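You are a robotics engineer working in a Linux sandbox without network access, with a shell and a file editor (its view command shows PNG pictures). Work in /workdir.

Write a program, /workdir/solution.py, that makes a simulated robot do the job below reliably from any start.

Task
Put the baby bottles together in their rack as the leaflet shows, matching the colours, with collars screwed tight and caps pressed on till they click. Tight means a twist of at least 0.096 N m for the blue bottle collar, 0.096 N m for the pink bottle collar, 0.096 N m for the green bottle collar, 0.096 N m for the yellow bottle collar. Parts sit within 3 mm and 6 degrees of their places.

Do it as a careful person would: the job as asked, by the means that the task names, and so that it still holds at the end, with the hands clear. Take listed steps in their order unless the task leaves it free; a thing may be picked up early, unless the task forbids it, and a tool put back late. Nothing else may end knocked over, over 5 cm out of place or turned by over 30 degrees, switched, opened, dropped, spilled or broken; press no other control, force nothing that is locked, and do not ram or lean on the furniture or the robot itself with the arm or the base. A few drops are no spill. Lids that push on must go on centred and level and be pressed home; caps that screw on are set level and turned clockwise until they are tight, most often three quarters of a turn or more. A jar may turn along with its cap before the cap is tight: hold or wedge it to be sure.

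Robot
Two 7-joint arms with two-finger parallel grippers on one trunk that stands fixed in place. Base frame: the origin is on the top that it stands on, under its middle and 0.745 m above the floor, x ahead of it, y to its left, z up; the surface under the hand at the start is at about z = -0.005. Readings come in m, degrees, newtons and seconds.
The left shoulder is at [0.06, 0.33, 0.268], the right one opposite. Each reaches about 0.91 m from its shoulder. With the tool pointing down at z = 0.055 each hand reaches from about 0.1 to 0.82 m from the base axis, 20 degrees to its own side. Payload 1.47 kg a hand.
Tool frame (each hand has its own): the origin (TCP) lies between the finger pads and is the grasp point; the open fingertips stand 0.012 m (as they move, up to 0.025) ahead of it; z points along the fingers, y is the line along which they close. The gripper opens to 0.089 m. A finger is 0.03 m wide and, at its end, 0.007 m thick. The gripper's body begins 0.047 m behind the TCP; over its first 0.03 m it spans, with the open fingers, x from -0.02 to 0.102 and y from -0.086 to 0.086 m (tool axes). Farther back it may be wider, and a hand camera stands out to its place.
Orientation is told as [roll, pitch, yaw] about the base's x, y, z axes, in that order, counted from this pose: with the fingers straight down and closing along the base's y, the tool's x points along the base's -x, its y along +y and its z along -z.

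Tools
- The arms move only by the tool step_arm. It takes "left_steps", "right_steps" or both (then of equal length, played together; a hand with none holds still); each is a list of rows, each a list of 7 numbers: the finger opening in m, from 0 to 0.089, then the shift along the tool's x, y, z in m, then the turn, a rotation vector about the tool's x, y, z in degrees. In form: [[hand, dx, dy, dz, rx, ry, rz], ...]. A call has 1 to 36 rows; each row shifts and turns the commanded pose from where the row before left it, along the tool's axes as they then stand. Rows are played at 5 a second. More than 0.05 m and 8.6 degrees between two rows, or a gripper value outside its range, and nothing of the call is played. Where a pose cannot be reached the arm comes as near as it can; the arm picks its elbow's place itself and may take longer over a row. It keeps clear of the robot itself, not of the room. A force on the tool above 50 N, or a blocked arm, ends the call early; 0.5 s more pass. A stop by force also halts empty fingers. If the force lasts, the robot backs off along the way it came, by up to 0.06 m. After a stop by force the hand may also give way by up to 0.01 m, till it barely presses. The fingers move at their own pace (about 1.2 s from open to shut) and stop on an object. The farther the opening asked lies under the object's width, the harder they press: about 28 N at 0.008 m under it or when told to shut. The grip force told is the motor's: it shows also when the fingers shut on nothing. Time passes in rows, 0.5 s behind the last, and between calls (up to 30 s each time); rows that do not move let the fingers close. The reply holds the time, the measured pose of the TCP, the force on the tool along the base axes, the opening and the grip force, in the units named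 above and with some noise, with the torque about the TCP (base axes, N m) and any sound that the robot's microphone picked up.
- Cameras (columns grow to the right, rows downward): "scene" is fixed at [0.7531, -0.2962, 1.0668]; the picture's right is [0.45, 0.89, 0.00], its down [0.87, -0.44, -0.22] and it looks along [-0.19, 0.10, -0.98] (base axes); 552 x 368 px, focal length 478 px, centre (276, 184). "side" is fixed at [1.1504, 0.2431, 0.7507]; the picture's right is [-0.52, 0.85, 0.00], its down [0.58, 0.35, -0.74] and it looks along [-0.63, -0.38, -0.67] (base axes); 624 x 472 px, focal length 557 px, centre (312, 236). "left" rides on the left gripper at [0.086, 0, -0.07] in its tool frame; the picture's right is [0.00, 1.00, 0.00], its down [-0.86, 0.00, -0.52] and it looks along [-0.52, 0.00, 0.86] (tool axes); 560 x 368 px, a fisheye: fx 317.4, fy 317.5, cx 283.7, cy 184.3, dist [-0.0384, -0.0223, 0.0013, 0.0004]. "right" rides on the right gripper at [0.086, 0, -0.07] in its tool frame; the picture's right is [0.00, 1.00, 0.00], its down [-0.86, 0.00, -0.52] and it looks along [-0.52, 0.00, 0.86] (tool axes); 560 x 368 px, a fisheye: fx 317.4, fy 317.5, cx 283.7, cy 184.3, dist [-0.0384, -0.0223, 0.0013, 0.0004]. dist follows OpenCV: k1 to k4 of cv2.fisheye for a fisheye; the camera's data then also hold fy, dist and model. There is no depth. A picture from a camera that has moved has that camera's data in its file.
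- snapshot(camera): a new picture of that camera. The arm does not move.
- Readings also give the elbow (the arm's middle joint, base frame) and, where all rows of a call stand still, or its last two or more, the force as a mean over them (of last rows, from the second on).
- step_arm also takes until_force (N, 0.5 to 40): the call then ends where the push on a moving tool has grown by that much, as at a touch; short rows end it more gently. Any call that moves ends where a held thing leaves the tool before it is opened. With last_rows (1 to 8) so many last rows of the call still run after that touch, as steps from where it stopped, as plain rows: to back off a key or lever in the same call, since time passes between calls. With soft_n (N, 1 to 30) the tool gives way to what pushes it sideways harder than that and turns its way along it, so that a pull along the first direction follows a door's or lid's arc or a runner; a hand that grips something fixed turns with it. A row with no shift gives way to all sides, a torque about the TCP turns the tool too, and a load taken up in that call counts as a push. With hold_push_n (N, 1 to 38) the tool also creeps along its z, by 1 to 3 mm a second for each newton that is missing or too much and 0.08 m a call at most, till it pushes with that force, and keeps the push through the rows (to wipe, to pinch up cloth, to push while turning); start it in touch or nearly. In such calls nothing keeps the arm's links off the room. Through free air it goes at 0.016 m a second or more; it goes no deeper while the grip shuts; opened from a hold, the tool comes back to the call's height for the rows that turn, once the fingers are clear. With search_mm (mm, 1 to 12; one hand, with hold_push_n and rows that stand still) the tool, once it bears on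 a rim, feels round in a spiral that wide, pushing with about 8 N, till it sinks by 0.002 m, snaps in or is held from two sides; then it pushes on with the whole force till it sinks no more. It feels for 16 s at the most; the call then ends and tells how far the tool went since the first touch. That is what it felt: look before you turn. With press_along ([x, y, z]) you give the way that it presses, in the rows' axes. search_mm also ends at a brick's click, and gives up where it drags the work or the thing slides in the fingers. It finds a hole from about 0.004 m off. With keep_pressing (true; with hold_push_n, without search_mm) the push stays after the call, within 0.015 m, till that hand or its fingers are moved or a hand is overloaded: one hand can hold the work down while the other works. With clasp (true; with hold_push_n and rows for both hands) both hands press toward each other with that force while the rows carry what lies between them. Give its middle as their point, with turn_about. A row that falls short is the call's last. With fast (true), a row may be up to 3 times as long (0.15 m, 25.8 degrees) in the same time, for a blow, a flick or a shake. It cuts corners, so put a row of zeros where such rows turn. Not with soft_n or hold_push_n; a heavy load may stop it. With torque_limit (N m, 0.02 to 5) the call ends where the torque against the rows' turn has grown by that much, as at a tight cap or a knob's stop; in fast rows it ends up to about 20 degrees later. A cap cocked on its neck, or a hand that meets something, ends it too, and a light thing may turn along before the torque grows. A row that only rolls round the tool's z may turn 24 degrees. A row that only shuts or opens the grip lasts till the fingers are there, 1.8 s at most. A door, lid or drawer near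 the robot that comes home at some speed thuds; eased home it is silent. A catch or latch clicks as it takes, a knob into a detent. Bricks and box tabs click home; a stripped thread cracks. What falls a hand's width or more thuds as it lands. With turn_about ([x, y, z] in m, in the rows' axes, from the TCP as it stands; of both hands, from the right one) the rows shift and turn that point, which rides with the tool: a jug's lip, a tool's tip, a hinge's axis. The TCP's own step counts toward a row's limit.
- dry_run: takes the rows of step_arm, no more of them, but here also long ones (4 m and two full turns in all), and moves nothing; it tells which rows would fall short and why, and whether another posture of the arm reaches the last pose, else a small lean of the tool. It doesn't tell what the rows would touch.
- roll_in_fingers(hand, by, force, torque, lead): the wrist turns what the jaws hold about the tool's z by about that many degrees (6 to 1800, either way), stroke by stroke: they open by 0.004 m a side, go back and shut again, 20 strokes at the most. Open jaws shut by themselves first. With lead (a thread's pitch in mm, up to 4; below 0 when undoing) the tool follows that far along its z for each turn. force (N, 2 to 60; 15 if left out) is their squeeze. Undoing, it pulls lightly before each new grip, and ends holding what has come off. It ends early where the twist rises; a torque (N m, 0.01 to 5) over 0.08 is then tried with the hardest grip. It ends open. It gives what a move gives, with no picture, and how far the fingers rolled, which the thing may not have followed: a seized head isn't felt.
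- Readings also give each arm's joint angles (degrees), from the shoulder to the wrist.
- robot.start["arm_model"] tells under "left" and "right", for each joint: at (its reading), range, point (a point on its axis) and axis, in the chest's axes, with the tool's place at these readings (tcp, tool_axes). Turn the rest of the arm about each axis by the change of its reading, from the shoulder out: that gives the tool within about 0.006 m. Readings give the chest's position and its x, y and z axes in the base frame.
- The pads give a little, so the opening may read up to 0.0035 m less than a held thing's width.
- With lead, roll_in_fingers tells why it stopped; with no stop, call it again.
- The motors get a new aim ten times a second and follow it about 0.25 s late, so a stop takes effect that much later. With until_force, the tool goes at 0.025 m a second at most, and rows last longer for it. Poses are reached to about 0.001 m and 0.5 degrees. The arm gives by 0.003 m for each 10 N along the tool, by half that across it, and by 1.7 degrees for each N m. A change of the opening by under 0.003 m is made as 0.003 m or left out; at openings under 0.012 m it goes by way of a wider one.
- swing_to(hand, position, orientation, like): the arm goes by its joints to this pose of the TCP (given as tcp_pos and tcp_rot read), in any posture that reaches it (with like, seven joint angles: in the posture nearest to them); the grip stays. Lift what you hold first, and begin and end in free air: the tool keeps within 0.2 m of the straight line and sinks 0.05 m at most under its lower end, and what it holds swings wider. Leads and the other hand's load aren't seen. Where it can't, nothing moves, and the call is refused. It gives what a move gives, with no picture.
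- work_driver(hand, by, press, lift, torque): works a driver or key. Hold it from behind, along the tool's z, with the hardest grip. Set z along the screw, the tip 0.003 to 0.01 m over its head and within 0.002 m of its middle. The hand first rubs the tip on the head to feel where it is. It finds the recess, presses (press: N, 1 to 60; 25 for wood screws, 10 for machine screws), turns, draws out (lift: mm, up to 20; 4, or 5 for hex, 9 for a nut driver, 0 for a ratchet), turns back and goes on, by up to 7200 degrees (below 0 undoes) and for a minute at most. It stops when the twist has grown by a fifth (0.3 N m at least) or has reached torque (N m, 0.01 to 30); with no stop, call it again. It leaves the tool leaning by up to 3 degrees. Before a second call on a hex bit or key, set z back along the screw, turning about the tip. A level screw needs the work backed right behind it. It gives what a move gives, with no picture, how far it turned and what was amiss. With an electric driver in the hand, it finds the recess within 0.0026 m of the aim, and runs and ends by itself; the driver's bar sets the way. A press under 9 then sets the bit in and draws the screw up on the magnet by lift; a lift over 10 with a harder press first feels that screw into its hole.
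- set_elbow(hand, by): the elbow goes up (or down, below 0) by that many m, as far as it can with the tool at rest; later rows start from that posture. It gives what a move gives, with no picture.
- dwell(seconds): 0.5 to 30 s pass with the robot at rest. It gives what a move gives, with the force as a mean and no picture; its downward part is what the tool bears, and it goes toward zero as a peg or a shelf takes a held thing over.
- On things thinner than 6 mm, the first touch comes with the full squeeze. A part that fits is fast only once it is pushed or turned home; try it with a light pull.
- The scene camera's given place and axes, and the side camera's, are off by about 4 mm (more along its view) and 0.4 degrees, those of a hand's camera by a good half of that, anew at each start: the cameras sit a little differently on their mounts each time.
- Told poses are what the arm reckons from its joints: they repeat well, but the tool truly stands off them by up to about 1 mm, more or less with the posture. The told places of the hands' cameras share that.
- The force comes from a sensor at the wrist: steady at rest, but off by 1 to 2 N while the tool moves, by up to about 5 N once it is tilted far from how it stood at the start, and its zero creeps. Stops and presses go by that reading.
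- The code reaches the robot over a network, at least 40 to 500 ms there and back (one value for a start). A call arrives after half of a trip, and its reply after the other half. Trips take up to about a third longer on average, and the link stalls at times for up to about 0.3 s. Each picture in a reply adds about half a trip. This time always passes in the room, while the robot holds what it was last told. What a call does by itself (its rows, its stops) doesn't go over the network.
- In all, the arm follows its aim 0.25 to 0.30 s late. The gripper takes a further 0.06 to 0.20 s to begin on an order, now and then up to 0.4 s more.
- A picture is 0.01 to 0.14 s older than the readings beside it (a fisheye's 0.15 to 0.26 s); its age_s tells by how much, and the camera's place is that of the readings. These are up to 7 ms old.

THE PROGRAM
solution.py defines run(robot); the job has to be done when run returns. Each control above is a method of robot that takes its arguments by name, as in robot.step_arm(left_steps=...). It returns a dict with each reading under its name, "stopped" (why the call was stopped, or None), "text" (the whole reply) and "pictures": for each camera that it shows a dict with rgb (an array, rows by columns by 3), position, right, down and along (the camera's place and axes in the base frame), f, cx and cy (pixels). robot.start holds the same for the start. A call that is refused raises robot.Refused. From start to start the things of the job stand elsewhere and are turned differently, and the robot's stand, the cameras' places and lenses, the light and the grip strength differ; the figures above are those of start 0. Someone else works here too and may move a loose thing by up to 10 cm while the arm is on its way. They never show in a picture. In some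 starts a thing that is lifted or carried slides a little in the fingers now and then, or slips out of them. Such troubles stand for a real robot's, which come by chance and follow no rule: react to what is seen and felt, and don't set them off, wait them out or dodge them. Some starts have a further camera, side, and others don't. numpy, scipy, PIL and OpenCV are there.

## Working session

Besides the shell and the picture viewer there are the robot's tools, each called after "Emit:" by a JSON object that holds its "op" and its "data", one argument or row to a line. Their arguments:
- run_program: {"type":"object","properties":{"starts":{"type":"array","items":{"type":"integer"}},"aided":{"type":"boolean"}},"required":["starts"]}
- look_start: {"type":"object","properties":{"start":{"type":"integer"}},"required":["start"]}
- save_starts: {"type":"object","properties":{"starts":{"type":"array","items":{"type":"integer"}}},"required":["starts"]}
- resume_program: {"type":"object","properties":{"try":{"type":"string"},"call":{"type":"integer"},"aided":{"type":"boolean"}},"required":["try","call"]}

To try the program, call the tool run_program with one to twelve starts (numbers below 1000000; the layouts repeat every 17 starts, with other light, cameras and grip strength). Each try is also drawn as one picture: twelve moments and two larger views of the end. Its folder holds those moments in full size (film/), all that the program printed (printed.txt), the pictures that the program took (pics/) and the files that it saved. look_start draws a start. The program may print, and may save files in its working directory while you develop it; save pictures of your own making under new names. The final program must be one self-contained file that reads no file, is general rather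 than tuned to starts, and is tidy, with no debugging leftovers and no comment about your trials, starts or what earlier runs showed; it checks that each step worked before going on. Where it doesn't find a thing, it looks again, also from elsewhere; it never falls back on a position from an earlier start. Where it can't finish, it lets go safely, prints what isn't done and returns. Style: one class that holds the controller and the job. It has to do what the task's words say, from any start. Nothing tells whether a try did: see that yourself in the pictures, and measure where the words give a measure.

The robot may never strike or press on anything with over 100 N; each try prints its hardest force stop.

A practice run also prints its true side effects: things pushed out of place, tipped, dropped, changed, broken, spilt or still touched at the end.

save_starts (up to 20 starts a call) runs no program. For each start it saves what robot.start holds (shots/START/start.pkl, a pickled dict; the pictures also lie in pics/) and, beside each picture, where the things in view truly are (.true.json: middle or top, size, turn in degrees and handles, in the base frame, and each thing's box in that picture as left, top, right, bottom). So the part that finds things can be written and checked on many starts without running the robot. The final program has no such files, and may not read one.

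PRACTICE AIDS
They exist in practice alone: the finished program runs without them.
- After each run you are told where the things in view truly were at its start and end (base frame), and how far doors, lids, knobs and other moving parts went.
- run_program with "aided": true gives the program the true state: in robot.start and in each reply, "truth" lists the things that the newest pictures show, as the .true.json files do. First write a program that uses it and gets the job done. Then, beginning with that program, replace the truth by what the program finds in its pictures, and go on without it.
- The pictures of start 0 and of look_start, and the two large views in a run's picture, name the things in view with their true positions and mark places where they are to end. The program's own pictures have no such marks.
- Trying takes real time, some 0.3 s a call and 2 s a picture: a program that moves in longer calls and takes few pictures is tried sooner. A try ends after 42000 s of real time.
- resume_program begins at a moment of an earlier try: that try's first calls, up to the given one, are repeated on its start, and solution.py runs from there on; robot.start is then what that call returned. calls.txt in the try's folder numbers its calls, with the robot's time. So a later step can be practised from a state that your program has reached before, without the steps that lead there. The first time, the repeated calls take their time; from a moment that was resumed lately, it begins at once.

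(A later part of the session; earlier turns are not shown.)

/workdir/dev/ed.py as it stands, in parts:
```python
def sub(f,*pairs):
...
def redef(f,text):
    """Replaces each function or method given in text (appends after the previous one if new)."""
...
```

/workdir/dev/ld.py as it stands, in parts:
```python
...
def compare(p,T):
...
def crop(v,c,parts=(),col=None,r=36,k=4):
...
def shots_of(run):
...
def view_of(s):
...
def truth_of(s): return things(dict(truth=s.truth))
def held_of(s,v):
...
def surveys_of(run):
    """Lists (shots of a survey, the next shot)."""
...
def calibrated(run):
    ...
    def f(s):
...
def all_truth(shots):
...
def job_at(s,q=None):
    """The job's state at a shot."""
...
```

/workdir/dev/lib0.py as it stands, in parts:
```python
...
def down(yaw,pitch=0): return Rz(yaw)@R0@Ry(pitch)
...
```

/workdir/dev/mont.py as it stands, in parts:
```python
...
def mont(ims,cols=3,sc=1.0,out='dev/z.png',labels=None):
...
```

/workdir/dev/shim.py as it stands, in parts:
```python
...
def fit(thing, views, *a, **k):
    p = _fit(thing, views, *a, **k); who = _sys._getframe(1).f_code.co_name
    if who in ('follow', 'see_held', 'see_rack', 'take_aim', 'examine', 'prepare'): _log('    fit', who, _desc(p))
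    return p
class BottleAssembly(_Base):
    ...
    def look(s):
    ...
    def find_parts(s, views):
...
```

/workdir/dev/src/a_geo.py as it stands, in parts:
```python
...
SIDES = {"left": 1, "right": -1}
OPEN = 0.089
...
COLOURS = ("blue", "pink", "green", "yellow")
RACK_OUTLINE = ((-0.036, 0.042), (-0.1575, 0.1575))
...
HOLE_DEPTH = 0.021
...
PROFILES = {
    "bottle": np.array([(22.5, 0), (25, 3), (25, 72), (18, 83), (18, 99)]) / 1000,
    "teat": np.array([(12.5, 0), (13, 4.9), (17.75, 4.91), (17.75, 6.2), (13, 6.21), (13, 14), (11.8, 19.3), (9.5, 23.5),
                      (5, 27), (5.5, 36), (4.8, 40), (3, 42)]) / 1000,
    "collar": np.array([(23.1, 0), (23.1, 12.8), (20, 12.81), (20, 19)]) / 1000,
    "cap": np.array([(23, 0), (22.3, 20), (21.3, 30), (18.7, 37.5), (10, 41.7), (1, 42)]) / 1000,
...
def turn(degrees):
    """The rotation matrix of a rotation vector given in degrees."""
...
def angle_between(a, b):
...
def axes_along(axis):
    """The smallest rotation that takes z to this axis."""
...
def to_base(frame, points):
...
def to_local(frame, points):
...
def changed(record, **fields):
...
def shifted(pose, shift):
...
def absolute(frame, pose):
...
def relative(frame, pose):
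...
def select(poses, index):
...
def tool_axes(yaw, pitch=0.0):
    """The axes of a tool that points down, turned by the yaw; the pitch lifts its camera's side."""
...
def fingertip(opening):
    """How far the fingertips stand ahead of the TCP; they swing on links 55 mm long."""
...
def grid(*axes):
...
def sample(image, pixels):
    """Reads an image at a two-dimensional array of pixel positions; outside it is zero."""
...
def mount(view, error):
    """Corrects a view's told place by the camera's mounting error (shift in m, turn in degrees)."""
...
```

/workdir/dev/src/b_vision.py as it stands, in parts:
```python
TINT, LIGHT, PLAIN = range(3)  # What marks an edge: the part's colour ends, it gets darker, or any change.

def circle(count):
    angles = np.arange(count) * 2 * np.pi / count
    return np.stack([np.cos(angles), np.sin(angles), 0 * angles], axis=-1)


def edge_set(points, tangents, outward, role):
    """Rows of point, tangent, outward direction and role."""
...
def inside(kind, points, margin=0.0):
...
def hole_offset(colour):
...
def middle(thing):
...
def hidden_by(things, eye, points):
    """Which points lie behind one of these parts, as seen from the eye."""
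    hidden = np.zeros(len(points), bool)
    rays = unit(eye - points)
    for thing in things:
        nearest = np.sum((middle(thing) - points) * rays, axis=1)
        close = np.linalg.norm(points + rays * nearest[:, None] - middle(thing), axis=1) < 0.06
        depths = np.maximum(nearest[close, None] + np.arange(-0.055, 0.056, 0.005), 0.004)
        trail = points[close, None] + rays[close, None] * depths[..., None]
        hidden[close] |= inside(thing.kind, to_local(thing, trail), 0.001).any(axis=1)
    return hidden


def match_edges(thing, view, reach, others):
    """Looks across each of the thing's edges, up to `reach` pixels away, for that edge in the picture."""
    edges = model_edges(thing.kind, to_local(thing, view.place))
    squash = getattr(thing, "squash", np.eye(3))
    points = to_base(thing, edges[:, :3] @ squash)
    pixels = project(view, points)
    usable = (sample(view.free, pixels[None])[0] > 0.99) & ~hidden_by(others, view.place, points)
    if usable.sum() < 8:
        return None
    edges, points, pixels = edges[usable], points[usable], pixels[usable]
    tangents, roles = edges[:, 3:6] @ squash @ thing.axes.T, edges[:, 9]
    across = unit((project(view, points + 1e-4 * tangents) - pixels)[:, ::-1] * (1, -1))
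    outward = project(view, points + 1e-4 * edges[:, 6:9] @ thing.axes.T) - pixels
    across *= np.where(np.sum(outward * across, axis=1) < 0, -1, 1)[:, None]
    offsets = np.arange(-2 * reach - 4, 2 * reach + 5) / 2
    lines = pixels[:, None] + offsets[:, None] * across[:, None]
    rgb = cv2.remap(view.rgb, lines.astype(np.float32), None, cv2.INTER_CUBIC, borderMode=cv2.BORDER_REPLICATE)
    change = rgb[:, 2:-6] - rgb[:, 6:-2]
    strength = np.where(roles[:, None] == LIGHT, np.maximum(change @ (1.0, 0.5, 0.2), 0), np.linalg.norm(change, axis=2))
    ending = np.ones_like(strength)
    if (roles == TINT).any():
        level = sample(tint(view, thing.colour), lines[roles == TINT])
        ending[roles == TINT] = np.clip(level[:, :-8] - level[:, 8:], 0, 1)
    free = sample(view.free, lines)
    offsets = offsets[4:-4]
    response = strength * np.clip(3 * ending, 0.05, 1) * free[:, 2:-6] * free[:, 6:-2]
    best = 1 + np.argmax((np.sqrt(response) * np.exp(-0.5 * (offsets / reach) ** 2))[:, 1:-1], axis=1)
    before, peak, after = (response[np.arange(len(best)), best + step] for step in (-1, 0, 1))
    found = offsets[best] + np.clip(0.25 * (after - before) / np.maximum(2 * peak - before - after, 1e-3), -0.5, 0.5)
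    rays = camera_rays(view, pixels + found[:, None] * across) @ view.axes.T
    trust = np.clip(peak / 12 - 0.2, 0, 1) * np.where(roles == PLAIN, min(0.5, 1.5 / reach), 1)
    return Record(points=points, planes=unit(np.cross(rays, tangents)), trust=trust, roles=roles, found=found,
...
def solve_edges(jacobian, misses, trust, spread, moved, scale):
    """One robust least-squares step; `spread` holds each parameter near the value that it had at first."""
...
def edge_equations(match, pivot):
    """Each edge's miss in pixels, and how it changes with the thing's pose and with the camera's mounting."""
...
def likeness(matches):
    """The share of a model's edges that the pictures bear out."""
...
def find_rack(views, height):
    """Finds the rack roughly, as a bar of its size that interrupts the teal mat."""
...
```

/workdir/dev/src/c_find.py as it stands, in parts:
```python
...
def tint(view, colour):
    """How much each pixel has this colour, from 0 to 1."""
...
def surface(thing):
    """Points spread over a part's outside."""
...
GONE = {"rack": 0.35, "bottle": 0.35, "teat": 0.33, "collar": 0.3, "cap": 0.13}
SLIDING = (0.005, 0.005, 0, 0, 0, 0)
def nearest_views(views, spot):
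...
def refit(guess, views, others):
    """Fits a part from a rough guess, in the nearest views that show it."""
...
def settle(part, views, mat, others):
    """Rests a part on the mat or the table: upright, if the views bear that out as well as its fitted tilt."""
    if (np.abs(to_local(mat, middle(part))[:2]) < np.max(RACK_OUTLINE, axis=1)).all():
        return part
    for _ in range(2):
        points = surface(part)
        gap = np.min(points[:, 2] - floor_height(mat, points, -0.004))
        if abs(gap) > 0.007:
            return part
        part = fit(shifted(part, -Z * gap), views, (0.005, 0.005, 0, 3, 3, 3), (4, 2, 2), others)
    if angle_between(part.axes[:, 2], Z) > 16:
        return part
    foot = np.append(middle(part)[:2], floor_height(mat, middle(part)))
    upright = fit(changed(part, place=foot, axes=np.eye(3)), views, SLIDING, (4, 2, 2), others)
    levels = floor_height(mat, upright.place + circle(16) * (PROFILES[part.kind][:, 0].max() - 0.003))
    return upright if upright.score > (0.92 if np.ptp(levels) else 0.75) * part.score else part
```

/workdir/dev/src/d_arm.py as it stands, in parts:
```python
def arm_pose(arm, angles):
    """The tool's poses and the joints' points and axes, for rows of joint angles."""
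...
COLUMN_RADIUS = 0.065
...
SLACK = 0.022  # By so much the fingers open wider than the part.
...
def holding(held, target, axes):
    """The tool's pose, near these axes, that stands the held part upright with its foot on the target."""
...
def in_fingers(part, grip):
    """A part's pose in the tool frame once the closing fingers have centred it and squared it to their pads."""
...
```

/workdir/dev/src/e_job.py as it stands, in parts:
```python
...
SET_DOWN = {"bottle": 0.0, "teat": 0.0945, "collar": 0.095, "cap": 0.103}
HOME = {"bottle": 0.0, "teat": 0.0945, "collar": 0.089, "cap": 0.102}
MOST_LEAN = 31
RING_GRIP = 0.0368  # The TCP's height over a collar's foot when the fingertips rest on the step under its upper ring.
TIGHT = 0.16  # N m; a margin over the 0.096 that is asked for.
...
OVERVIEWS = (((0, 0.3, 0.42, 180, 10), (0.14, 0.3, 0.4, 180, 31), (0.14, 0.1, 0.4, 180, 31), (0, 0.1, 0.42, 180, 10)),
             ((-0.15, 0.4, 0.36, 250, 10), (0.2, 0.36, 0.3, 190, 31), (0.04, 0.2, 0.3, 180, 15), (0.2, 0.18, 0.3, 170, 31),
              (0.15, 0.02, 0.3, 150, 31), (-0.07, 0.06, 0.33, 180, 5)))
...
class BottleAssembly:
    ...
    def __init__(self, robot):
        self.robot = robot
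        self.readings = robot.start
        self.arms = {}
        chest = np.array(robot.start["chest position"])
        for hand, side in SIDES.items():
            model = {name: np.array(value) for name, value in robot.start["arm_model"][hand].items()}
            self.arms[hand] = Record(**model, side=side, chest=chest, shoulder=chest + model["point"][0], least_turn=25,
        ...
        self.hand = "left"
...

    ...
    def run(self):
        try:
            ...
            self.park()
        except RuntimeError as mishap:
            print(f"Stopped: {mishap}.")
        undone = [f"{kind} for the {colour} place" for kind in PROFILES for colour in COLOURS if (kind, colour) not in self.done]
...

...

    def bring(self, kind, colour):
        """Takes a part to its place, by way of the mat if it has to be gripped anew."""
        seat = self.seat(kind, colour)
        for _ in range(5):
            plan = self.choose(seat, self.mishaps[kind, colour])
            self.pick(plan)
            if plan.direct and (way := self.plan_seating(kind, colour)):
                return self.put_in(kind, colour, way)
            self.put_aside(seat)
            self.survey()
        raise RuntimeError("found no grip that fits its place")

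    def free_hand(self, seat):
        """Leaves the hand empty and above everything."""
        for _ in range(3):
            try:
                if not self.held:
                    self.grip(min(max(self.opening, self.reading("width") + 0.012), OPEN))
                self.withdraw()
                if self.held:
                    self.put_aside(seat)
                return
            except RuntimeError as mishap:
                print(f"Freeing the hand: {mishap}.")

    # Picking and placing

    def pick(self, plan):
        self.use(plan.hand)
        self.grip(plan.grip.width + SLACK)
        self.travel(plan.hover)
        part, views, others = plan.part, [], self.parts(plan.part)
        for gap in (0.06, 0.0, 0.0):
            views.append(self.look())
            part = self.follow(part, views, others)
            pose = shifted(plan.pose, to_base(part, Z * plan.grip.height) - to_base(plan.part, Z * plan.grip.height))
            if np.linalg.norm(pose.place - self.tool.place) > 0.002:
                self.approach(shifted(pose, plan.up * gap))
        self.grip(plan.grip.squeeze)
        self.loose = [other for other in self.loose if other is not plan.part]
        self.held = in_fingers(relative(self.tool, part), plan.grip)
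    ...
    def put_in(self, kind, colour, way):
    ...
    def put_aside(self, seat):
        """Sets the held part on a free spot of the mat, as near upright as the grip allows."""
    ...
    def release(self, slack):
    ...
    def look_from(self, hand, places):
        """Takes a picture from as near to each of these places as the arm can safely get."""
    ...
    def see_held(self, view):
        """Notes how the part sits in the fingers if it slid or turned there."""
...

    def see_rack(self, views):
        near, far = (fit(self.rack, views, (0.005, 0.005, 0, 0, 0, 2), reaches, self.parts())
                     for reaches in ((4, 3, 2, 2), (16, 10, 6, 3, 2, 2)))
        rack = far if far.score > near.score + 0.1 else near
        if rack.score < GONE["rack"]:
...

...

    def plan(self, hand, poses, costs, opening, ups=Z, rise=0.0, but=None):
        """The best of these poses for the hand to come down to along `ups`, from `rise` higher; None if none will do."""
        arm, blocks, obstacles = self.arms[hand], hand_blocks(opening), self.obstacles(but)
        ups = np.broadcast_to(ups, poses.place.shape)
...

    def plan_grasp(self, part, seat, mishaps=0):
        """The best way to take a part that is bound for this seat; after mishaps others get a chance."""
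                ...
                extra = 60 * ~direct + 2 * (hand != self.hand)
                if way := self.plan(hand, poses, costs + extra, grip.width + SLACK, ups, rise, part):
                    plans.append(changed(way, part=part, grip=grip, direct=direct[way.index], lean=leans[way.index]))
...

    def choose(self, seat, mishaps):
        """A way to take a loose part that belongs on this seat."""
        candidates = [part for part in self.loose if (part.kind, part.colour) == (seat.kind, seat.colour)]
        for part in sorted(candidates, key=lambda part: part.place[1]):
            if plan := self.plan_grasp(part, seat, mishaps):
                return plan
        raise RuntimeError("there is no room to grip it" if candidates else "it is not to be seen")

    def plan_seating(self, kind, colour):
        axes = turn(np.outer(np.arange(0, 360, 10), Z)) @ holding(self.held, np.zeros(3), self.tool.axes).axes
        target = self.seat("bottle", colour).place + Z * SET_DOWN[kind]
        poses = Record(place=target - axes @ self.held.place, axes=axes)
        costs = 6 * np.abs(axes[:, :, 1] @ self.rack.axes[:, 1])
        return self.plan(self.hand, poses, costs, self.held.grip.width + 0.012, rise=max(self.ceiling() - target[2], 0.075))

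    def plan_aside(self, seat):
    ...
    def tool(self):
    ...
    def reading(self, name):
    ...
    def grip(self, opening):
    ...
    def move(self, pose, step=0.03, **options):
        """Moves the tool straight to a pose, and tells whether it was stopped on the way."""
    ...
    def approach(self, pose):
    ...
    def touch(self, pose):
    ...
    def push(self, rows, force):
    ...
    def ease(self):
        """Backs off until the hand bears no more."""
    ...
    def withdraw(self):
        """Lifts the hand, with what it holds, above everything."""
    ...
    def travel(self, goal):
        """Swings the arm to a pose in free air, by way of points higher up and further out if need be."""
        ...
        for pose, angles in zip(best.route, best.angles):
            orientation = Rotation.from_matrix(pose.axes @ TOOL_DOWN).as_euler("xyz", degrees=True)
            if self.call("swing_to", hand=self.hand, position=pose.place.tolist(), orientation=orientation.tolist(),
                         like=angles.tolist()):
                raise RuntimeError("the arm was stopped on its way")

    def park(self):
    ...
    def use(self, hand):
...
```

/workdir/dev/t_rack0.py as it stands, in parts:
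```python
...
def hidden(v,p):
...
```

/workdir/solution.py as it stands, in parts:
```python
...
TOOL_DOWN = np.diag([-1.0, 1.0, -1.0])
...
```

```bash
cd /workdir; grep -h -B3 "put_aside.travel" runs/016_start{4,6}/log.txt | grep -E "^[0-9]" | sed -E 's/  +/ /g; s/, / /g; s/ F \[[^]]*\] Tz [^ ]*//' | head -12 | cut -c1-140; cat dev/src/*.py > solution.py; cat >> solution.py <<'E'

def run(robot):
    L=[robot.start]
    def sw(p,o,like=None):
        try:
            r=robot.swing_to(hand='right',position=p,orientation=o,**({'like':like} if like else {}));L[0]=r;print('ok',p,o,r['right_joint angles'],r['stopped']);return True
        except robot.Refused as e: print('REFUSED',p,o,like)
    p0,o0,q0=(list(robot.start['right_'+k]) for k in ('tcp_pos','tcp_rot','joint angles'))
    p,o,q=[0.616,0.115,0.208],[0,-45.1,90],[29.5,35.5,0,82.6,53.4,50.2,88]
    A=Rotation.from_euler('xyz',o0,degrees=True).as_matrix()@TOOL_DOWN
    def st(d): r=robot.step_arm(right_steps=[[0.04,*(np.array(d)@A).tolist(),0,0,0]]);print('step',r['right_tcp_pos'],r['right_joint angles']);return list(r['right_tcp_pos'])
    sw([p0[0],p0[1],0.2],o0,q0)
    sw([p0[0],p0[1]-.05,0.177],o0,q0)
    for i in range(6):
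        st([0,0,0.015])
        if sw(p,o,q): break
        if sw([0.63,0.08,0.25],[0,0,0],[25,40,0,70,0,70,0]): sw(p,o,q);break
E
```

```text
98 t177.8 pick.move l [0.2541 0.4311 0.1751] [23.7 -0.2 -179.6] w 0.0484 18.5 q [-42 -35 -2 157 16 76 -50] 
101 t185.9 put_aside.travel l [0.4712 -0.1952 0.1768] [0.3 -0.4 -75.1] w 0.0484 19.1 q [51 43 1 64 -1 73 157] 
210 t384.7 pick.move l [0.3533 -0.1879 0.2082] [5.9 -1.7 -168.1] w 0.0496 19.7 q [57 21 2 94 3 60 70] 
213 t388.2 put_aside.travel l [0.3533 -0.1878 0.2574] [5.8 -1.7 -168.1] w 0.0496 19.3 q [57 20 3 88 3 68 70] 
214 t390.6 put_aside.travel l [0.5237 0.2834 0.2056] [0.2 -52.8 -105.2] w 0.0496 19.8 q [-15 19 -1 105 44 90 45] 
391 t704.3 free_hand.withdraw.move l [0.4678 0.1352 0.2122] [-0.1 -21.2 104.4] w 0.0197 10.6 q [31 10 2 107 -15 80 -38] 
394 t708.7 free_hand.put_aside.travel l [0.5618 0.3375 0.2111] [0.1 -0.8 -180.0] w 0.0197 10.4 q [0 8 -1 110 0 63 -1] 
65 t115.0 pick.move r [0.3458 -0.2931 0.1762] [-22.9 6.8 -171.8] w 0.0496 21.7 q [-7 -34 -2 158 27 59 -33] 
68 t119.0 put_aside.travel r [0.5698 -0.2411 0.1774] [0.0 6.6 -165.1] w 0.0496 21.7 q [6 8 4 118 0 48 -5] 
113 t197.3 pick.move r [0.5355 -0.2539 0.1764] [-1.3 23.5 -164.7] w 0.0496 22.8 q [10 -6 -1 142 10 21 -16] 
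116 t199.8 put_aside.travel r [0.5629 -0.2416 0.1756] [0.0 24.1 -165.0] w 0.0496 22.1 q [9 -1 0 137 6 20 -10] 
161 t279.0 pick.move r [0.5145 -0.2569 0.1745] [-1.0 38.3 -165.9] w 0.0499 23.6 q [22 -10 -5 153 52 -2 -50] 
```

Emit:
{"op": "resume_program", "data": {
  "try": "016_start6",
  "call": 356,
  "aided": true
}}

```text
start 6: the program ran to its end; ended at 629 s after 20 calls; force stops 0; side effects: by bottle3 is still touched; picture: runs/018_start6/film.png
truly, at the start (base frame, m): blue baby bottle middle [0.352, -0.223, 0.016], turned -80.0 degrees; bottle teat middle [0.684, -0.147, 0.021], turned -7.0 degrees; pink baby bottle middle [0.409, 0.159, 0.05], turned 8.0 degrees; bottle teat middle [0.661, 0.038, 0.021], turned 92.0 degrees; green baby bottle middle [0.323, 0.335, 0.041], turned -94.0 degrees; bottle teat middle [0.591, 0.035, 0.021], turned -42.0 degrees; yellow baby bottle middle [0.372, -0.36, 0.016], turned 94.0 degrees; bottle teat middle [0.641, 0.429, 0.016], turned -44.0 degrees; blue bottle collar middle [0.634, 0.252, 0.01], turned 141.0 degrees; blue bottle cap middle [0.509, -0.325, 0.02], turned 88.0 degrees; pink bottle collar middle [0.496, -0.185, 0.01], turned -147.0 degrees; pink bottle cap middle [0.387, 0.259, 0.019], turned -117.0 degrees; green bottle collar middle [0.667, -0.078, 0.01], turned 72.0 degrees; green bottle cap middle [0.661, -0.29, 0.021], turned 174.0 degrees; yellow bottle collar middle [0.624, 0.333, 0.01], turned -108.0 degrees; yellow bottle cap middle [0.448, 0.383, 0.021], turned -172.0 degrees
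truly, at the end (base frame, m): blue baby bottle middle [0.512, -0.075, 0.055], turned 36.0 degrees; bottle teat middle [0.684, -0.147, 0.021], turned -7.0 degrees; pink baby bottle middle [0.505, 0.002, 0.055], turned 41.0 degrees; bottle teat middle [0.661, 0.038, 0.021], turned 92.0 degrees; green baby bottle middle [0.5, 0.08, 0.055], turned 176.0 degrees; bottle teat middle [0.591, 0.035, 0.021], turned -42.0 degrees; yellow baby bottle middle [0.64, 0.021, 0.256], turned -165.0 degrees; bottle teat middle [0.641, 0.429, 0.016], turned -44.0 degrees; blue bottle collar middle [0.634, 0.252, 0.01], turned 141.0 degrees; blue bottle cap middle [0.509, -0.326, 0.02], turned 88.0 degrees; pink bottle collar middle [0.496, -0.185, 0.01], turned -147.0 degrees; pink bottle cap middle [0.386, 0.259, 0.019], turned -117.0 degrees; green bottle collar middle [0.667, -0.078, 0.01], turned 72.0 degrees; green bottle cap middle [0.661, -0.29, 0.021], turned 174.0 degrees; yellow bottle collar middle [0.624, 0.333, 0.01], turned -108.0 degrees; yellow bottle cap middle [0.448, 0.383, 0.021], turned -172.0 degrees
ok [0.6459, 0.0541, 0.2] [-6.5, 44.2, -79.6] [20.1, 49.7, -0.2, 58.2, 46.2, 77.3, -96.0] None
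ok [0.6459, 0.0040999999999999995, 0.177] [-6.5, 44.2, -79.6] [16.2, 46.1, -0.3, 66.9, 46.4, 76.3, -102.5] None
step [0.646, 0.0043, 0.1926] [16.0, 45.5, -0.2, 65.6, 46.0, 77.7, -101.2]
REFUSED [0.616, 0.115, 0.208] [0, -45.1, 90] [29.5, 35.5, 0, 82.6, 53.4, 50.2, 88]
REFUSED [0.63, 0.08, 0.25] [0, 0, 0] [25, 40, 0, 70, 0, 70, 0]
step [0.6455, 0.004, 0.207] [15.9, 44.8, -0.1, 64.7, 45.6, 79.0, -99.9]
REFUSED [0.616, 0.115, 0.208] [0, -45.1, 90] [29.5, 35.5, 0, 82.6, 53.4, 50.2, 88]
REFUSED [0.63, 0.08, 0.25] [0, 0, 0] [25, 40, 0, 70, 0, 70, 0]
step [0.6463, 0.0037, 0.2218] [15.6, 44.4, 0.0, 63.0, 45.3, 80.4, -98.6]
REFUSED [0.616, 0.115, 0.208] [0, -45.1, 90] [29.5, 35.5, 0, 82.6, 53.4, 50.2, 88]
REFUSED [0.63, 0.08, 0.25] [0, 0, 0] [25, 40, 0, 70, 0, 70, 0]
step [0.6458, 0.004, 0.2373] [15.4, 43.9, 0.2, 61.6, 44.9, 81.9, -97.2]
REFUSED [0.616, 0.115, 0.208] [0, -45.1, 90] [29.5, 35.5, 0, 82.6, 53.4, 50.2, 88]
REFUSED [0.63, 0.08, 0.25] [0, 0, 0] [25, 40, 0, 70, 0, 70, 0]
step [0.6452, 0.004, 0.2521] [15.2, 43.6, 0.3, 59.9, 44.6, 83.3, -95.8]
REFUSED [0.616, 0.115, 0.208] [0, -45.1, 90] [29.5, 35.5, 0, 82.6, 53.4, 50.2, 88]
REFUSED [0.63, 0.08, 0.25] [0, 0, 0] [25, 40, 0, 70, 0, 70, 0]
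step [0.6463, 0.0042, 0.2669] [14.9, 43.7, 0.6, 57.5, 44.3, 85.0, -94.3]
REFUSED [0.616, 0.115, 0.208] [0, -45.1, 90] [29.5, 35.5, 0, 82.6, 53.4, 50.2, 88]
REFUSED [0.63, 0.08, 0.25] [0, 0, 0] [25, 40, 0, 70, 0, 70, 0]
```

```bash
cd /workdir; export OMP_NUM_THREADS=1 OPENBLAS_NUM_THREADS=1; python - <<'E'
exec(open('dev/ed.py').read())
redef('b','''
def fit(thing, views, spread, reaches=(8, 5, 3, 2, 2), others=(), axes=np.eye(3), mounting=None, riders=()):
    """Moves a thing's model until its edges lie on those in the views, and scores the result from 0 to 1.

    `spread` tells how far it may shift (m) along and turn (degrees) about these `axes`. `others` may hide it,
    `riders` move with it. A `mounting` error that is given is fitted too, in place.
    """
    thing, riders = changed(thing, score=0.0), [relative(thing, rider) for rider in riders]
    spread = np.maximum(np.r_[spread, np.repeat([0.003, 0.3], 3) * (mounting is not None)], 1e-7)
    moved = np.zeros(12)
    for reach in reaches:
        pieces = [thing] + [absolute(thing, rider) for rider in riders]
        matches = [match for view in views for piece in pieces if (match := match_edges(piece, view, reach, [*others, *pieces]))]
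        if not matches:
            return thing
        pivot = middle(thing)
        misses, pose, camera, trust = map(np.concatenate, zip(*(edge_equations(m, pivot) for m in matches)))
        jacobian = np.hstack([pose[:, :3] @ axes, pose[:, 3:] @ axes, camera])
        step = solve_edges(jacobian, misses, trust, spread, moved, reach / 3)
        moved += step
        rotation = turn(axes @ step[3:6])
        thing.place = pivot + axes @ step[:3] + rotation @ (thing.place - pivot)
        thing.axes = rotation @ thing.axes
        if mounting is not None:
            mounting += step[6:]
            for view in views:
                mount(view, mounting)
    thing.score = likeness(matches)
    return thing
''')
sub('b','''    usable = (sample(view.free, pixels[None])[0] > 0.99) & ~hidden_by(others, view.place, points)
''','''    usable = sample(view.free, pixels[None])[0] > 0.99
    usable[usable] = ~hidden_by([o for o in others if o is not thing and o.kind in PROFILES], view.place, points[usable])
''','''        depths = np.maximum(nearest[close, None] + np.arange(-0.055, 0.056, 0.005), 0.004)
        trail = points[close, None] + rays[close, None] * depths[..., None]
        hidden[close] |= inside(thing.kind, to_local(thing, trail), 0.001).any(axis=1)
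''','''        if close.any():
            depths = np.maximum(nearest[close, None] + np.arange(-0.055, 0.056, 0.005), 0.004)
            trail = points[close, None] + rays[close, None] * depths[..., None]
            hidden[close] |= inside(thing.kind, to_local(thing, trail), 0.001).any(axis=1)
''')
sub('c','if angle_between(part.axes[:, 2], Z) > 16:','if angle_between(part.axes[:, 2], Z) > 35:')
redef('e','''
    def bring(self, kind, colour):
        """Takes a part to its place, by way of the mat if it has to be gripped anew."""
        seat = self.seat(kind, colour)
        for _ in range(7):
            plan = self.choose(seat, self.mishaps[kind, colour])
            if not self.pick(plan):
                continue
            if plan.direct and (way := self.plan_seating(kind, colour)):
                return self.put_in(kind, colour, way)
            self.put_aside(seat)
            self.survey()
        raise RuntimeError("found no grip that fits its place")

    def free_hand(self, seat):
        """Leaves the hand empty and above everything; what cannot be put aside is set down where it is."""
        for _ in range(3):
            try:
                if not self.held:
                    self.grip(min(max(self.opening, self.reading("width") + 0.012), OPEN))
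                self.withdraw()
                if self.held:
                    self.put_aside(seat)
                return
            except self.troubles as mishap:
                print(f"Freeing the hand: {mishap}.")
        if self.held:
            self.move(shifted(self.tool, Z * (self.mat.place - self.tool.place)), until_force=4)
            self.release(SLACK)

    def pick(self, plan):
        """Takes a part and lifts it, unless it turns out not to lie as the plan has it; tells which."""
        self.use(plan.hand)
        self.grip(plan.grip.width + SLACK)
        self.travel(plan.hover)
        part, views, others = plan.part, [], self.parts(plan.part)
        for gap in (0.06, 0.0, 0.0):
            views.append(self.look())
            part = self.follow(part, views, others)
            shift = to_base(part, Z * plan.grip.height) - to_base(plan.part, Z * plan.grip.height)
            if np.linalg.norm(shift) > 0.006 or angle_between(part.axes[:, 2], plan.part.axes[:, 2]) > 9:
                vars(plan.part).update(vars(part), views=views + part.views)
                self.move(changed(self.tool, place=plan.hover.place))
                return False
            if np.linalg.norm(plan.pose.place + shift - self.tool.place) > 0.002:
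                self.approach(shifted(plan.pose, shift + plan.up * gap))
        self.grip(plan.grip.squeeze)
        self.loose = [other for other in self.loose if other is not plan.part]
        self.held = in_fingers(relative(self.tool, part), plan.grip)
        self.move(shifted(self.tool, plan.up * 0.02), 0.007)
        self.move(changed(self.tool, place=plan.hover.place))
        return True

    def take_aim(self, kind, colour):
        """Sees how the part sits in the fingers and where its place is, and gives the tool's pose to set it down."""
        view = self.look()
        self.see_held(view)
        if angle_between(self.held.axes[:, 2], self.tool.axes[2]) > 20:
            raise RuntimeError("it turned in the fingers")
        return holding(self.held, self.see_place(colour, [view]) + Z * SET_DOWN[kind], self.tool.axes)

    def press(self, cap):
        """Presses on the cap's top with shut fingers until it clicks."""
        top = changed(self.tool, place=middle(cap) + Z * (0.021 + fingertip(0)))
        self.move(shifted(top, Z * 0.02))
        self.grip(0)
        self.move(shifted(top, Z * 0.008))
        if not self.touch(shifted(top, -Z * 0.006)):
            raise RuntimeError("the fingers do not meet the cap")
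        for force in (24, 31, 38):
            self.push(8, force)
            if self.clicked:
                break
        self.ease()
        self.withdraw()
        if not self.clicked:
            raise RuntimeError("the cap does not click")

    def survey(self, views=()):
        """Finds the rack and all loose parts anew, looking from further places if one is missing."""
        for places in OVERVIEWS:
            if places is not OVERVIEWS[0] or not views:
                for hand in sorted(SIDES, key=lambda hand: hand != self.hand):
                    views = [*views, *self.look_from(hand, places)]
            guesses = (self.rack, (4, 3, 2, 2)), (find_rack(views, self.rack.place[2]), (12, 8, 5, 3, 2, 2))
            racks = [fit(guess, views, (0.01, 0.01, 0, 0, 0, 3), reaches, self.loose, riders=self.seated(COLOURS))
                     for guess, reaches in guesses]
            self.rack = max(racks, key=lambda rack: rack.score)
            if self.find_parts(views):
                return

    def follow(self, part, views, others):
        """Refines a part's pose as the hand nears it, and makes sure that it is still there."""
        latest = fit(part, views[-1:], SLIDING, (8, 5, 3, 2, 2), others)
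        if latest.score < GONE[part.kind] or np.linalg.norm(latest.place - part.place) > 0.01:
            raise RuntimeError("it is no longer where it was")
        every = part.views[:4] + views[-2:]
        part = settle(fit(part, every, (0.003, 0.003, 0.003, 5, 5, 5), (8, 5, 3, 2, 2), others), every, self.mat, others)
        return fit(part, views, SLIDING, (6, 4, 2, 2), others)

    def see_rack(self, views):
        pass

    def see_place(self, colour, views):
        """Makes sure that the rack is where it was, and gives the place of the foot of this colour's bottle."""
        placed, stack = self.seated(COLOURS), self.seated([colour])
        rack = fit(self.rack, views, (0.002, 0.002, 0, 0, 0, 1), (6, 4, 2, 2), self.parts(*placed), riders=placed)
        if rack.score < GONE["rack"]:
            raise RuntimeError("the rack is no longer where it was")
        self.rack = rack
        if not (stack := self.seated([colour])):
            return self.seat("bottle", colour).place
        bottle = fit(stack[0], views, (0.001, 0.001, 0, 0, 0, 0), (4, 3, 2, 2), self.parts(*stack), riders=stack[1:])
        if bottle.score < GONE["bottle"]:
            raise RuntimeError("the bottle is no longer where it was")
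        return bottle.place

    def examine(self, kind, colour):
        """Looks at a placed part from two sides, and takes it for loose again unless it sits right."""
        foot, views = self.seat("bottle", colour).place, []
        if self.reach(self.hand, foot) > 0.62:
            self.use(min(SIDES, key=lambda hand: self.reach(hand, foot)))
        for axes in sorted(self.rack.axes @ tool_axes(np.array([100, 260])), key=lambda axes: -np.sum(axes * self.tool.axes)):
            self.travel(Record(place=foot + Z * 0.195, axes=axes))
            views.append(self.look())
        foot, seat = self.see_place(colour, views), self.seat(kind, colour)
        guess = changed(seat, place=foot + Z * (SET_DOWN[kind] + HOME[kind]) / 2)
        part = fit(guess, views, (0.005, 0.005, 0.005, 5, 5, 5), (12, 8, 5, 3, 2, 2), self.parts(seat))
        place = guess.place + middle(part) - middle(guess)
        if (part.score < 0.35 or np.linalg.norm((place - foot)[:2]) > 0.005 or place[2] > foot[2] + SET_DOWN[kind] + 0.0035
                or angle_between(part.axes[:, 2], Z) > MOST_TILT[kind]):
            self.placed.remove((kind, colour))
            self.loose.append(part)
            raise RuntimeError("it does not sit right")
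        return changed(seat, place=place)

    def seat(self, kind, colour):
        """A part as it is to end."""
        place = to_base(self.rack, hole_offset(colour) + Z * (HOME[kind] - HOLE_DEPTH))
        return Record(kind=kind, colour="tan" if kind == "teat" else colour, place=place, axes=np.eye(3))

    def seated(self, colours):
        return [self.seat(kind, colour) for kind in PROFILES for colour in colours if (kind, colour) in self.placed]

    def parts(self, *but):
        """All parts, loose, placed or held, but for those that are given."""
        parts = self.loose + self.seated(COLOURS) + ([absolute(self.tool, self.held)] if self.held else [])
        return [part for part in parts if not any(np.array_equal(part.place, other.place) for other in but)]

    def obstacles(self, *but):
        """Points over all that the hand must keep off."""
        but = [absolute(self.tool, self.held)] if self.held else but
        clouds = [self.leaflet] + [surface(part) for part in self.parts(*but)]
        for arm in self.arms.values():
            clouds += [arm.shoulder + circle(24) * COLUMN_RADIUS - Z * drop for drop in np.arange(0.1, 0.27, 0.02)]
        if self.rack:
            clouds.append(to_base(self.rack, grid(*(np.arange(*span, 0.006) for span in RACK_OUTLINE), [0])))
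        return np.vstack(clouds)

    def call(self, control, **arguments):
        """Runs one of the robot's controls, makes sure that a held part still is, and tells whether it was stopped."""
        self.readings = getattr(self.robot, control)(**arguments)
        self.clicked |= "snap" in self.readings["text"].partition("heard:")[2]
        if self.held and self.reading("width") < self.held.grip.squeeze + 0.0015:
            self.held = None
            raise RuntimeError("it slipped out of the fingers")
        return bool(self.readings["stopped"])
''')
sub('e','''    def see_rack(self, views):
        pass

''','','placed, stack = self.seated(COLOURS), self.seated([colour])','placed = self.seated(COLOURS)',
'rise=0.0, but=None):','rise=0.0, but=()):','self.obstacles(but)','self.obstacles(*but)','ups, rise, part):','ups, rise, [part]):',
'''            orientation = Rotation.from_matrix(pose.axes @ TOOL_DOWN).as_euler("xyz", degrees=True)
            if self.call("swing_to", hand=self.hand, position=pose.place.tolist(), orientation=orientation.tolist(),
                         like=angles.tolist()):
                raise RuntimeError("the arm was stopped on its way")
''','''            if self.swing(pose, angles):
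                raise RuntimeError("the arm was stopped on its way")

    def swing(self, pose, angles):
        """Goes to a pose by the joints, or in straight pieces along that way, and tells whether it was stopped."""
        orientation = Rotation.from_matrix(pose.axes @ TOOL_DOWN).as_euler("xyz", degrees=True)
        try:
            return self.call("swing_to", hand=self.hand, position=pose.place.tolist(), orientation=orientation.tolist(),
                             like=angles.tolist())
        except self.robot.Refused:
            path = arm_pose(self.arm, np.linspace(self.reading("joint angles"), angles, 6))
            return any(self.move(stop) for stop in [*(select(path, i) for i in range(1, 5)), pose])
''','''        except RuntimeError as mishap:
            print(f"Stopped''','''        except self.troubles as mishap:
            print(f"Stopped''','''        except RuntimeError as mishap:
            print(f"{kind}''','''        except self.troubles as mishap:
            print(f"{kind}''','''        self.readings = robot.start
''','''        self.troubles = RuntimeError, robot.Refused
        self.readings = robot.start
''','MOST_LEAN = 31\n','''# How far a part that was set down may seem to lean, and the hand that sets it down, in degrees.
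MOST_TILT = {"bottle": 6, "teat": 9, "collar": 8, "cap": 16}
MOST_LEAN = 31
''')
redef('e','''
    def choose(self, seat, mishaps):
        """A way to take a loose part that belongs on this seat, or else one that leaves no room for that."""
        wanted = [part for part in self.loose if (part.kind, part.colour) == (seat.kind, seat.colour)]
        if not wanted:
            raise RuntimeError("it is not to be seen")
        for part in sorted(wanted, key=lambda part: (middle(part)[2] < self.mat.place[2] + 0.09, part.place[1])):
            if plan := self.plan_grasp(part, seat, mishaps):
                return plan
        gaps = [np.linalg.norm(middle(part) - middle(wanted[0])) for part in self.loose]
        for i in np.argsort(gaps)[1:]:
            if gaps[i] < 0.12 and (plan := self.plan_grasp(self.loose[i], seat, mishaps)):
                return changed(plan, direct=False)
        raise RuntimeError("there is no room to grip it")
''')
sub('shim.py',"'see_rack', 'take_aim'","'see_place'")
E
cat > dev/t_surv.py <<'E'
exec(open('dev/ld.py').read())
from multiprocessing import Pool
import time
cv2.setNumThreads(1)
def one(a):
    run,i=a;shots,nx=surveys_of(run)[i];f=calibrated(run);V=[f(s) for s in shots];j=job_at(nx);j.held=None;j.loose=[];T=all_truth(shots);t0=time.time();ok=j.find_parts(V);o=[];R=[]
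    for p in j.loose:
        t,e,a=compare(p,T);R.append((p.kind,np.linalg.norm(e),abs(a),p.score))
        if np.linalg.norm(e)>3 or abs(a)>5 or p.score<.6: o.append(f'{p.colour} {p.kind} tilt {t and t["tilt"]} e {np.round(e).astype(int).tolist()} {a:.0f} s {p.score:.2f}')
    return f'{run} {nx.n} {"" if ok else "MISSING"} {time.time()-t0:.0f}s '+' | '.join(o) if o or not ok else '',R
if __name__=='__main__':
    A=[]
    for o,R in Pool(2).imap(one,[(r,i) for r in sys.argv[2:] for i in range(len(surveys_of(r)))[::int(sys.argv[1])]]):
        A+=R
        if o: print(o,flush=True)
    for k in PROFILES:
        a=np.array([r[1:] for r in A if r[0]==k]);print(k,len(a),'mean err,tilt,score',a.mean(0).round(2))
E
time python dev/t_surv.py 2 016_start{0,1,2,3,4,6}
```

```text
016_start2 56  14s blue cap tilt 13 e [0, -3, -5] -13 s 0.77
016_start4 56  12s tan teat tilt 23 e [1, -4, -4] -23 s 0.52
016_start4 250 MISSING 14s 
016_start6 56  22s tan teat tilt 30 e [0, 2, -4] -30 s 0.51
016_start6 152  16s tan teat tilt 30 e [0, 2, -4] -30 s 0.51
016_start6 347  14s tan teat tilt 30 e [0, 2, -4] -30 s 0.49
016_start6 532  35s tan teat tilt 0 e [6, -6, -6] 30 s 0.74 | tan teat tilt 30 e [0, 1, 0] 10 s 0.56
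016_start6 662  25s tan teat tilt 52 e [2, -2, 2] -15 s 0.65 | tan teat tilt 30 e [0, 2, -4] -30 s 0.46
016_start6 736  26s tan teat tilt 52 e [1, -2, 1] -12 s 0.70 | tan teat tilt 30 e [0, -4, 6] -23 s 0.62
016_start6 812  28s tan teat tilt 30 e [0, 2, -4] -30 s 0.52
bottle 33 mean err,tilt,score [0.85 0.2  0.81]
teat 49 mean err,tilt,score [1.71 5.47 0.74]
collar 52 mean err,tilt,score [0.83 0.15 0.88]
cap 59 mean err,tilt,score [1.06 0.63 0.87]
real	2m19.282s
user	4m21.758s
sys	0m2.421s
```

```bash
cd /workdir; export OMP_NUM_THREADS=1 OPENBLAS_NUM_THREADS=1; python - <<'E'
exec(open('dev/ld.py').read())
ims=[]
for run,n,c in (('016_start4',250,[.665,-.333,.016]),('016_start6',532,[.641,.429,.016])):
    f=calibrated(run);shots,nx=[x for x in surveys_of(run) if x[0][-1].n<=n][-1];V=[f(s) for s in shots];c=np.array(c)
    P=[refit(Record(kind='teat',colour='tan',place=c-.021*a,axes=axes_along(a)),V,[]) for a in turn(circle(8)*28)@Z]
    T=all_truth(shots);print([(round(p.score,2),np.round(compare(p,T)[1]).tolist(),round(compare(p,T)[2])) for p in P]);p=max(P,key=lambda p:p.score)
    N=nearest_views(V,c);N=(N+N)[:5]
    ims+=[crop(v,c,[p],r=24,k=5) for v in N]+[crop(v,c,[],col='tan',r=24,k=5) for v in N]
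mont(ims,5)
E
```

```text
[(0.73, [0.0, 0.0, 0.0], 1), (0.73, [-0.0, 0.0, 0.0], 2), (0.74, [0.0, 0.0, 0.0], 2), (0.54, [-2.0, 12.0, 6.0], -2), (0.72, [-0.0, 2.0, 2.0], -4), (0.73, [-0.0, 1.0, 1.0], 1), (0.74, [0.0, 0.0, 0.0], 1), (0.74, [0.0, 0.0, 0.0], 2)]
[(0.51, [1.0, -15.0, 8.0], 0), (0.58, [3.0, -5.0, -4.0], -20), (0.61, [0.0, -2.0, -3.0], -15), (0.6, [0.0, -2.0, -3.0], -15), (0.61, [0.0, -2.0, -3.0], -15), (0.6, [0.0, -2.0, -3.0], -15), (0.61, [0.0, -2.0, -3.0], -15), (0.55, [-3.0, -7.0, -1.0], -11)]
```

View /workdir/dev/z.png

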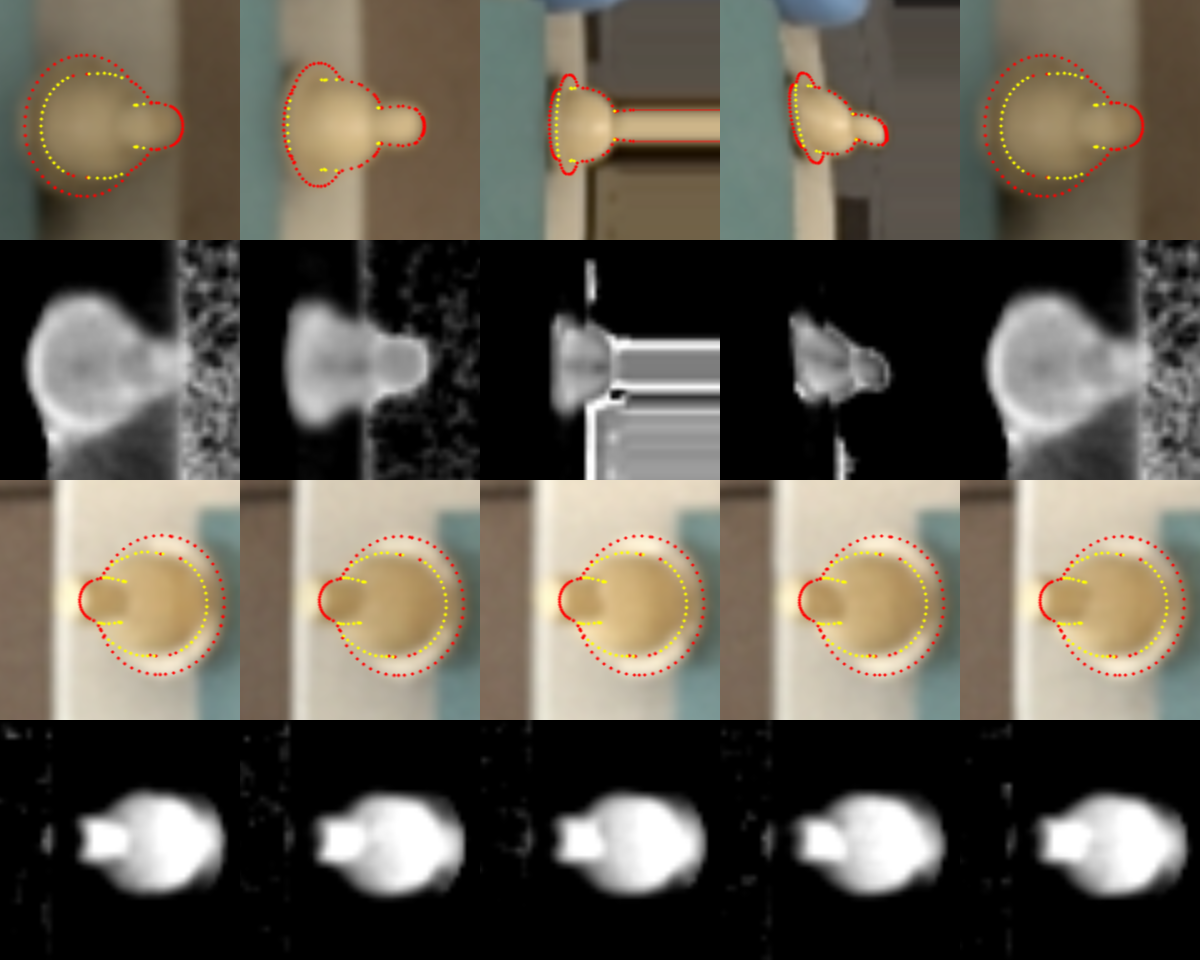

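```bash
cd /workdir; export OMP_NUM_THREADS=1 OPENBLAS_NUM_THREADS=1; cat > dev/t_close.py <<'E'
"""Close views: pick, held and examine."""
exec(open('dev/ld.py').read())
from multiprocessing import Pool
cv2.setNumThreads(1)
def one(run):
    S=shots_of(run);R=[]
    for i,s in enumerate(S):
        if s.held and s.where.endswith('take_aim') and not S[i-1].where.endswith('take_aim'):
            v=view_of(s);p=held_of(s,v);t,e,a=compare(p,truth_of(s));A=s.tool.axes
            if np.linalg.norm(e)>2 or abs(a)>1.5: continue
            k=fit(p,[v],(.0005,.0005,.0005,0,0,0),(3,2,2),axes=A);f=fit(p,[v],(0,.001,.005,0,5,0),(14,8,5,3,2,2),axes=A);g=fit(p,[v],(0,.001,.005,0,0,0),(14,8,5,3,2,2),axes=A)
            R.append(('held',p.kind,k.score,f.score-k.score,(middle(f)-middle(p))@A[:,2]*1000,np.degrees(np.cross(p.axes[:,2],f.axes[:,2])@A[:,1]),g.score-k.score,(middle(g)-middle(p))@A[:,2]*1000))
        if s.where=='pick' and S[i-2].where=='pick':
            k,c=s.job;p=min([p for p in s.parts if p.kind==k],key=lambda p:np.linalg.norm(middle(p)-s.tool.place));t,e,a=compare(p,truth_of(s))
            if np.linalg.norm(e)>15: continue
            f=fit(p,[view_of(s)],SLIDING,(8,5,3,2,2),[o for o in s.parts if o is not p]);R.append(('pick',k,f.score,np.linalg.norm(compare(f,truth_of(s))[1])))
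        if s.where=='examine' and S[i-1].where=='examine':
            k,c=s.job;p=min([p for p in s.parts if p.kind==k],key=lambda p:np.linalg.norm((middle(p)-s.tool.place)[:2]))
            f=fit(shifted(p,Z*(SET_DOWN[k]-HOME[k])/2),[view_of(S[i-1]),view_of(s)],(0.005,0.005,0.005,5,5,5),(12,8,5,3,2,2),[o for o in s.parts if o is not p]);t,e,a=compare(f,truth_of(s))
            if t['tilt']<3: R.append(('exam',k,f.score,np.linalg.norm(e),abs(a)))
    return R
if __name__=='__main__':
    A=sum(Pool(2).map(one,sys.argv[1:]),[])
    for w in ('held','pick','exam'):
        for k in PROFILES:
            a=np.array([r[2:] for r in A if r[:2]==(w,k)]);print(w,k,len(a),' '.join('/'.join(f'{x:.2f}' for x in np.percentile(c,[0,50,100])) for c in a.T))
E
R="016_start0 016_start1 016_start2 016_start3 016_start4 016_start6"; python dev/t_close.py $R; cp -r dev/src /tmp/src_a
python - <<'E'
exec(open('dev/ed.py').read())
sub('b','''        level = sample(tint(view, thing.colour), lines[roles == TINT])
        ending[roles == TINT] = np.clip(level[:, :-8] - level[:, 8:], 0, 1)
''','''        gloss = across * GLOSS * view.focal[0] / np.linalg.norm(middle(thing) - view.place)
        outer, inner = (sample(tint(view, thing.colour), line[roles == TINT]) for line in (lines, lines - gloss[:, None]))
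        ending[roles == TINT] = np.clip(np.maximum(outer, inner)[:, :-8] - outer[:, 8:], 0, 1)
''','\n\n\ndef circle(','\nGLOSS = 0.002  # So far inside a part\'s outline, reflections may still wash out its colour.\n\n\ndef circle(')
E
echo; python dev/t_close.py $R;  cp -r dev/src /tmp/src_b
python - <<'E'
exec(open('dev/ed.py').read())
redef('b','''
def ring_edges(radius, height, outward, role, keep=True):
    radial = circle(48)[keep & (np.arange(48) % int(0.01 / radius + 1) == 0)]
    return edge_set(radial * radius + Z * height, np.cross(Z, radial), radial * outward[0] + Z * outward[1], role)
''')
E
echo; python dev/t_close.py $R
```

```text
held bottle 23 0.45/0.79/0.89 -0.12/-0.01/0.21 -1.94/-0.62/0.10 -2.29/-0.41/0.13 -0.12/-0.01/0.18 -0.85/-0.32/0.40
held teat 23 0.33/0.52/0.78 -0.14/0.03/0.20 -1.91/0.23/4.82 -14.02/-3.24/14.94 -0.10/0.00/0.15 -1.46/0.39/1.64
held collar 22 0.49/0.78/0.84 -0.23/-0.01/0.03 -0.53/-0.06/2.54 -1.78/0.33/10.90 -0.21/-0.01/0.03 -0.55/-0.10/5.56
held cap 21 0.46/0.62/0.79 -0.08/0.01/0.10 -1.72/-0.78/1.33 -1.56/2.66/4.88 -0.25/-0.03/0.04 -1.48/-0.57/1.08
pick bottle 31 0.60/0.79/0.86 0.69/1.31/2.34
pick teat 30 0.16/0.66/0.78 0.46/0.83/6.51
pick collar 23 0.63/0.77/0.89 0.25/0.81/2.26
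pick cap 27 0.24/0.59/0.80 0.30/0.98/4.81
exam bottle 23 0.71/0.79/0.84 0.45/0.96/1.79 0.12/0.42/1.39
exam teat 23 0.58/0.79/0.83 0.12/0.74/1.30 0.06/0.30/0.71
exam collar 23 0.68/0.85/0.90 0.24/0.89/1.36 0.10/0.56/3.11
exam cap 26 0.50/0.67/0.72 0.56/1.62/2.48 0.16/3.00/8.30

held bottle 23 0.45/0.79/0.89 -0.12/-0.00/0.22 -1.94/-0.62/0.10 -2.29/-0.41/0.14 -0.13/-0.01/0.19 -0.85/-0.32/0.40
held teat 23 0.28/0.56/0.83 -0.21/0.03/0.21 -1.47/-0.33/4.05 -14.01/-2.23/20.35 -0.14/-0.01/0.13 -1.39/0.09/0.91
held collar 22 0.47/0.78/0.86 -0.22/-0.01/0.03 -0.52/-0.06/2.84 -1.78/0.31/11.13 -0.12/-0.01/0.02 -0.56/-0.11/5.51
held cap 21 0.50/0.64/0.80 -0.10/0.01/0.14 -1.90/-0.80/0.98 -2.45/2.78/5.18 -0.25/-0.06/0.07 -1.66/-0.57/0.89
pick bottle 31 0.62/0.79/0.86 0.69/1.31/2.33
pick teat 30 0.20/0.70/0.79 0.45/0.93/6.39
pick collar 23 0.63/0.80/0.89 0.29/0.82/2.26
pick cap 27 0.46/0.69/0.86 0.32/0.96/4.91
exam bottle 23 0.71/0.79/0.84 0.56/0.95/1.82 0.11/0.45/1.40
exam teat 23 0.68/0.80/0.87 0.13/0.78/1.64 0.10/0.35/1.46
exam collar 23 0.68/0.85/0.90 0.22/0.90/1.36 0.03/0.57/3.24
exam cap 26 0.54/0.67/0.74 0.72/1.64/2.63 0.17/1.63/7.91

held bottle 23 0.45/0.79/0.89 -0.12/-0.00/0.22 -1.94/-0.62/0.10 -2.29/-0.41/0.14 -0.13/-0.01/0.19 -0.85/-0.32/0.40
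held teat 23 0.42/0.61/0.79 -0.21/0.03/0.15 -1.73/0.05/4.85 -13.77/-1.30/14.68 -0.20/-0.03/0.11 -2.78/-0.22/0.89
held collar 22 0.47/0.78/0.86 -0.22/-0.01/0.03 -0.52/-0.06/2.84 -1.78/0.31/11.13 -0.12/-0.01/0.02 -0.56/-0.11/5.51
held cap 21 0.54/0.64/0.80 -0.05/0.02/0.14 -1.90/-0.82/0.98 -0.57/2.78/5.18 -0.25/-0.05/0.07 -1.66/-0.74/0.89
pick bottle 31 0.62/0.79/0.86 0.69/1.31/2.33
pick teat 30 0.24/0.66/0.77 0.31/0.82/6.40
pick collar 23 0.63/0.80/0.89 0.29/0.82/2.26
pick cap 27 0.46/0.69/0.86 0.32/0.96/4.91
exam bottle 23 0.71/0.79/0.84 0.56/0.95/1.82 0.11/0.45/1.40
exam teat 23 0.66/0.80/0.85 0.31/0.85/1.54 0.03/0.33/1.72
exam collar 23 0.68/0.85/0.90 0.22/0.90/1.36 0.03/0.57/3.24
exam cap 26 0.54/0.67/0.74 0.72/1.64/2.63 0.17/1.63/7.91
```

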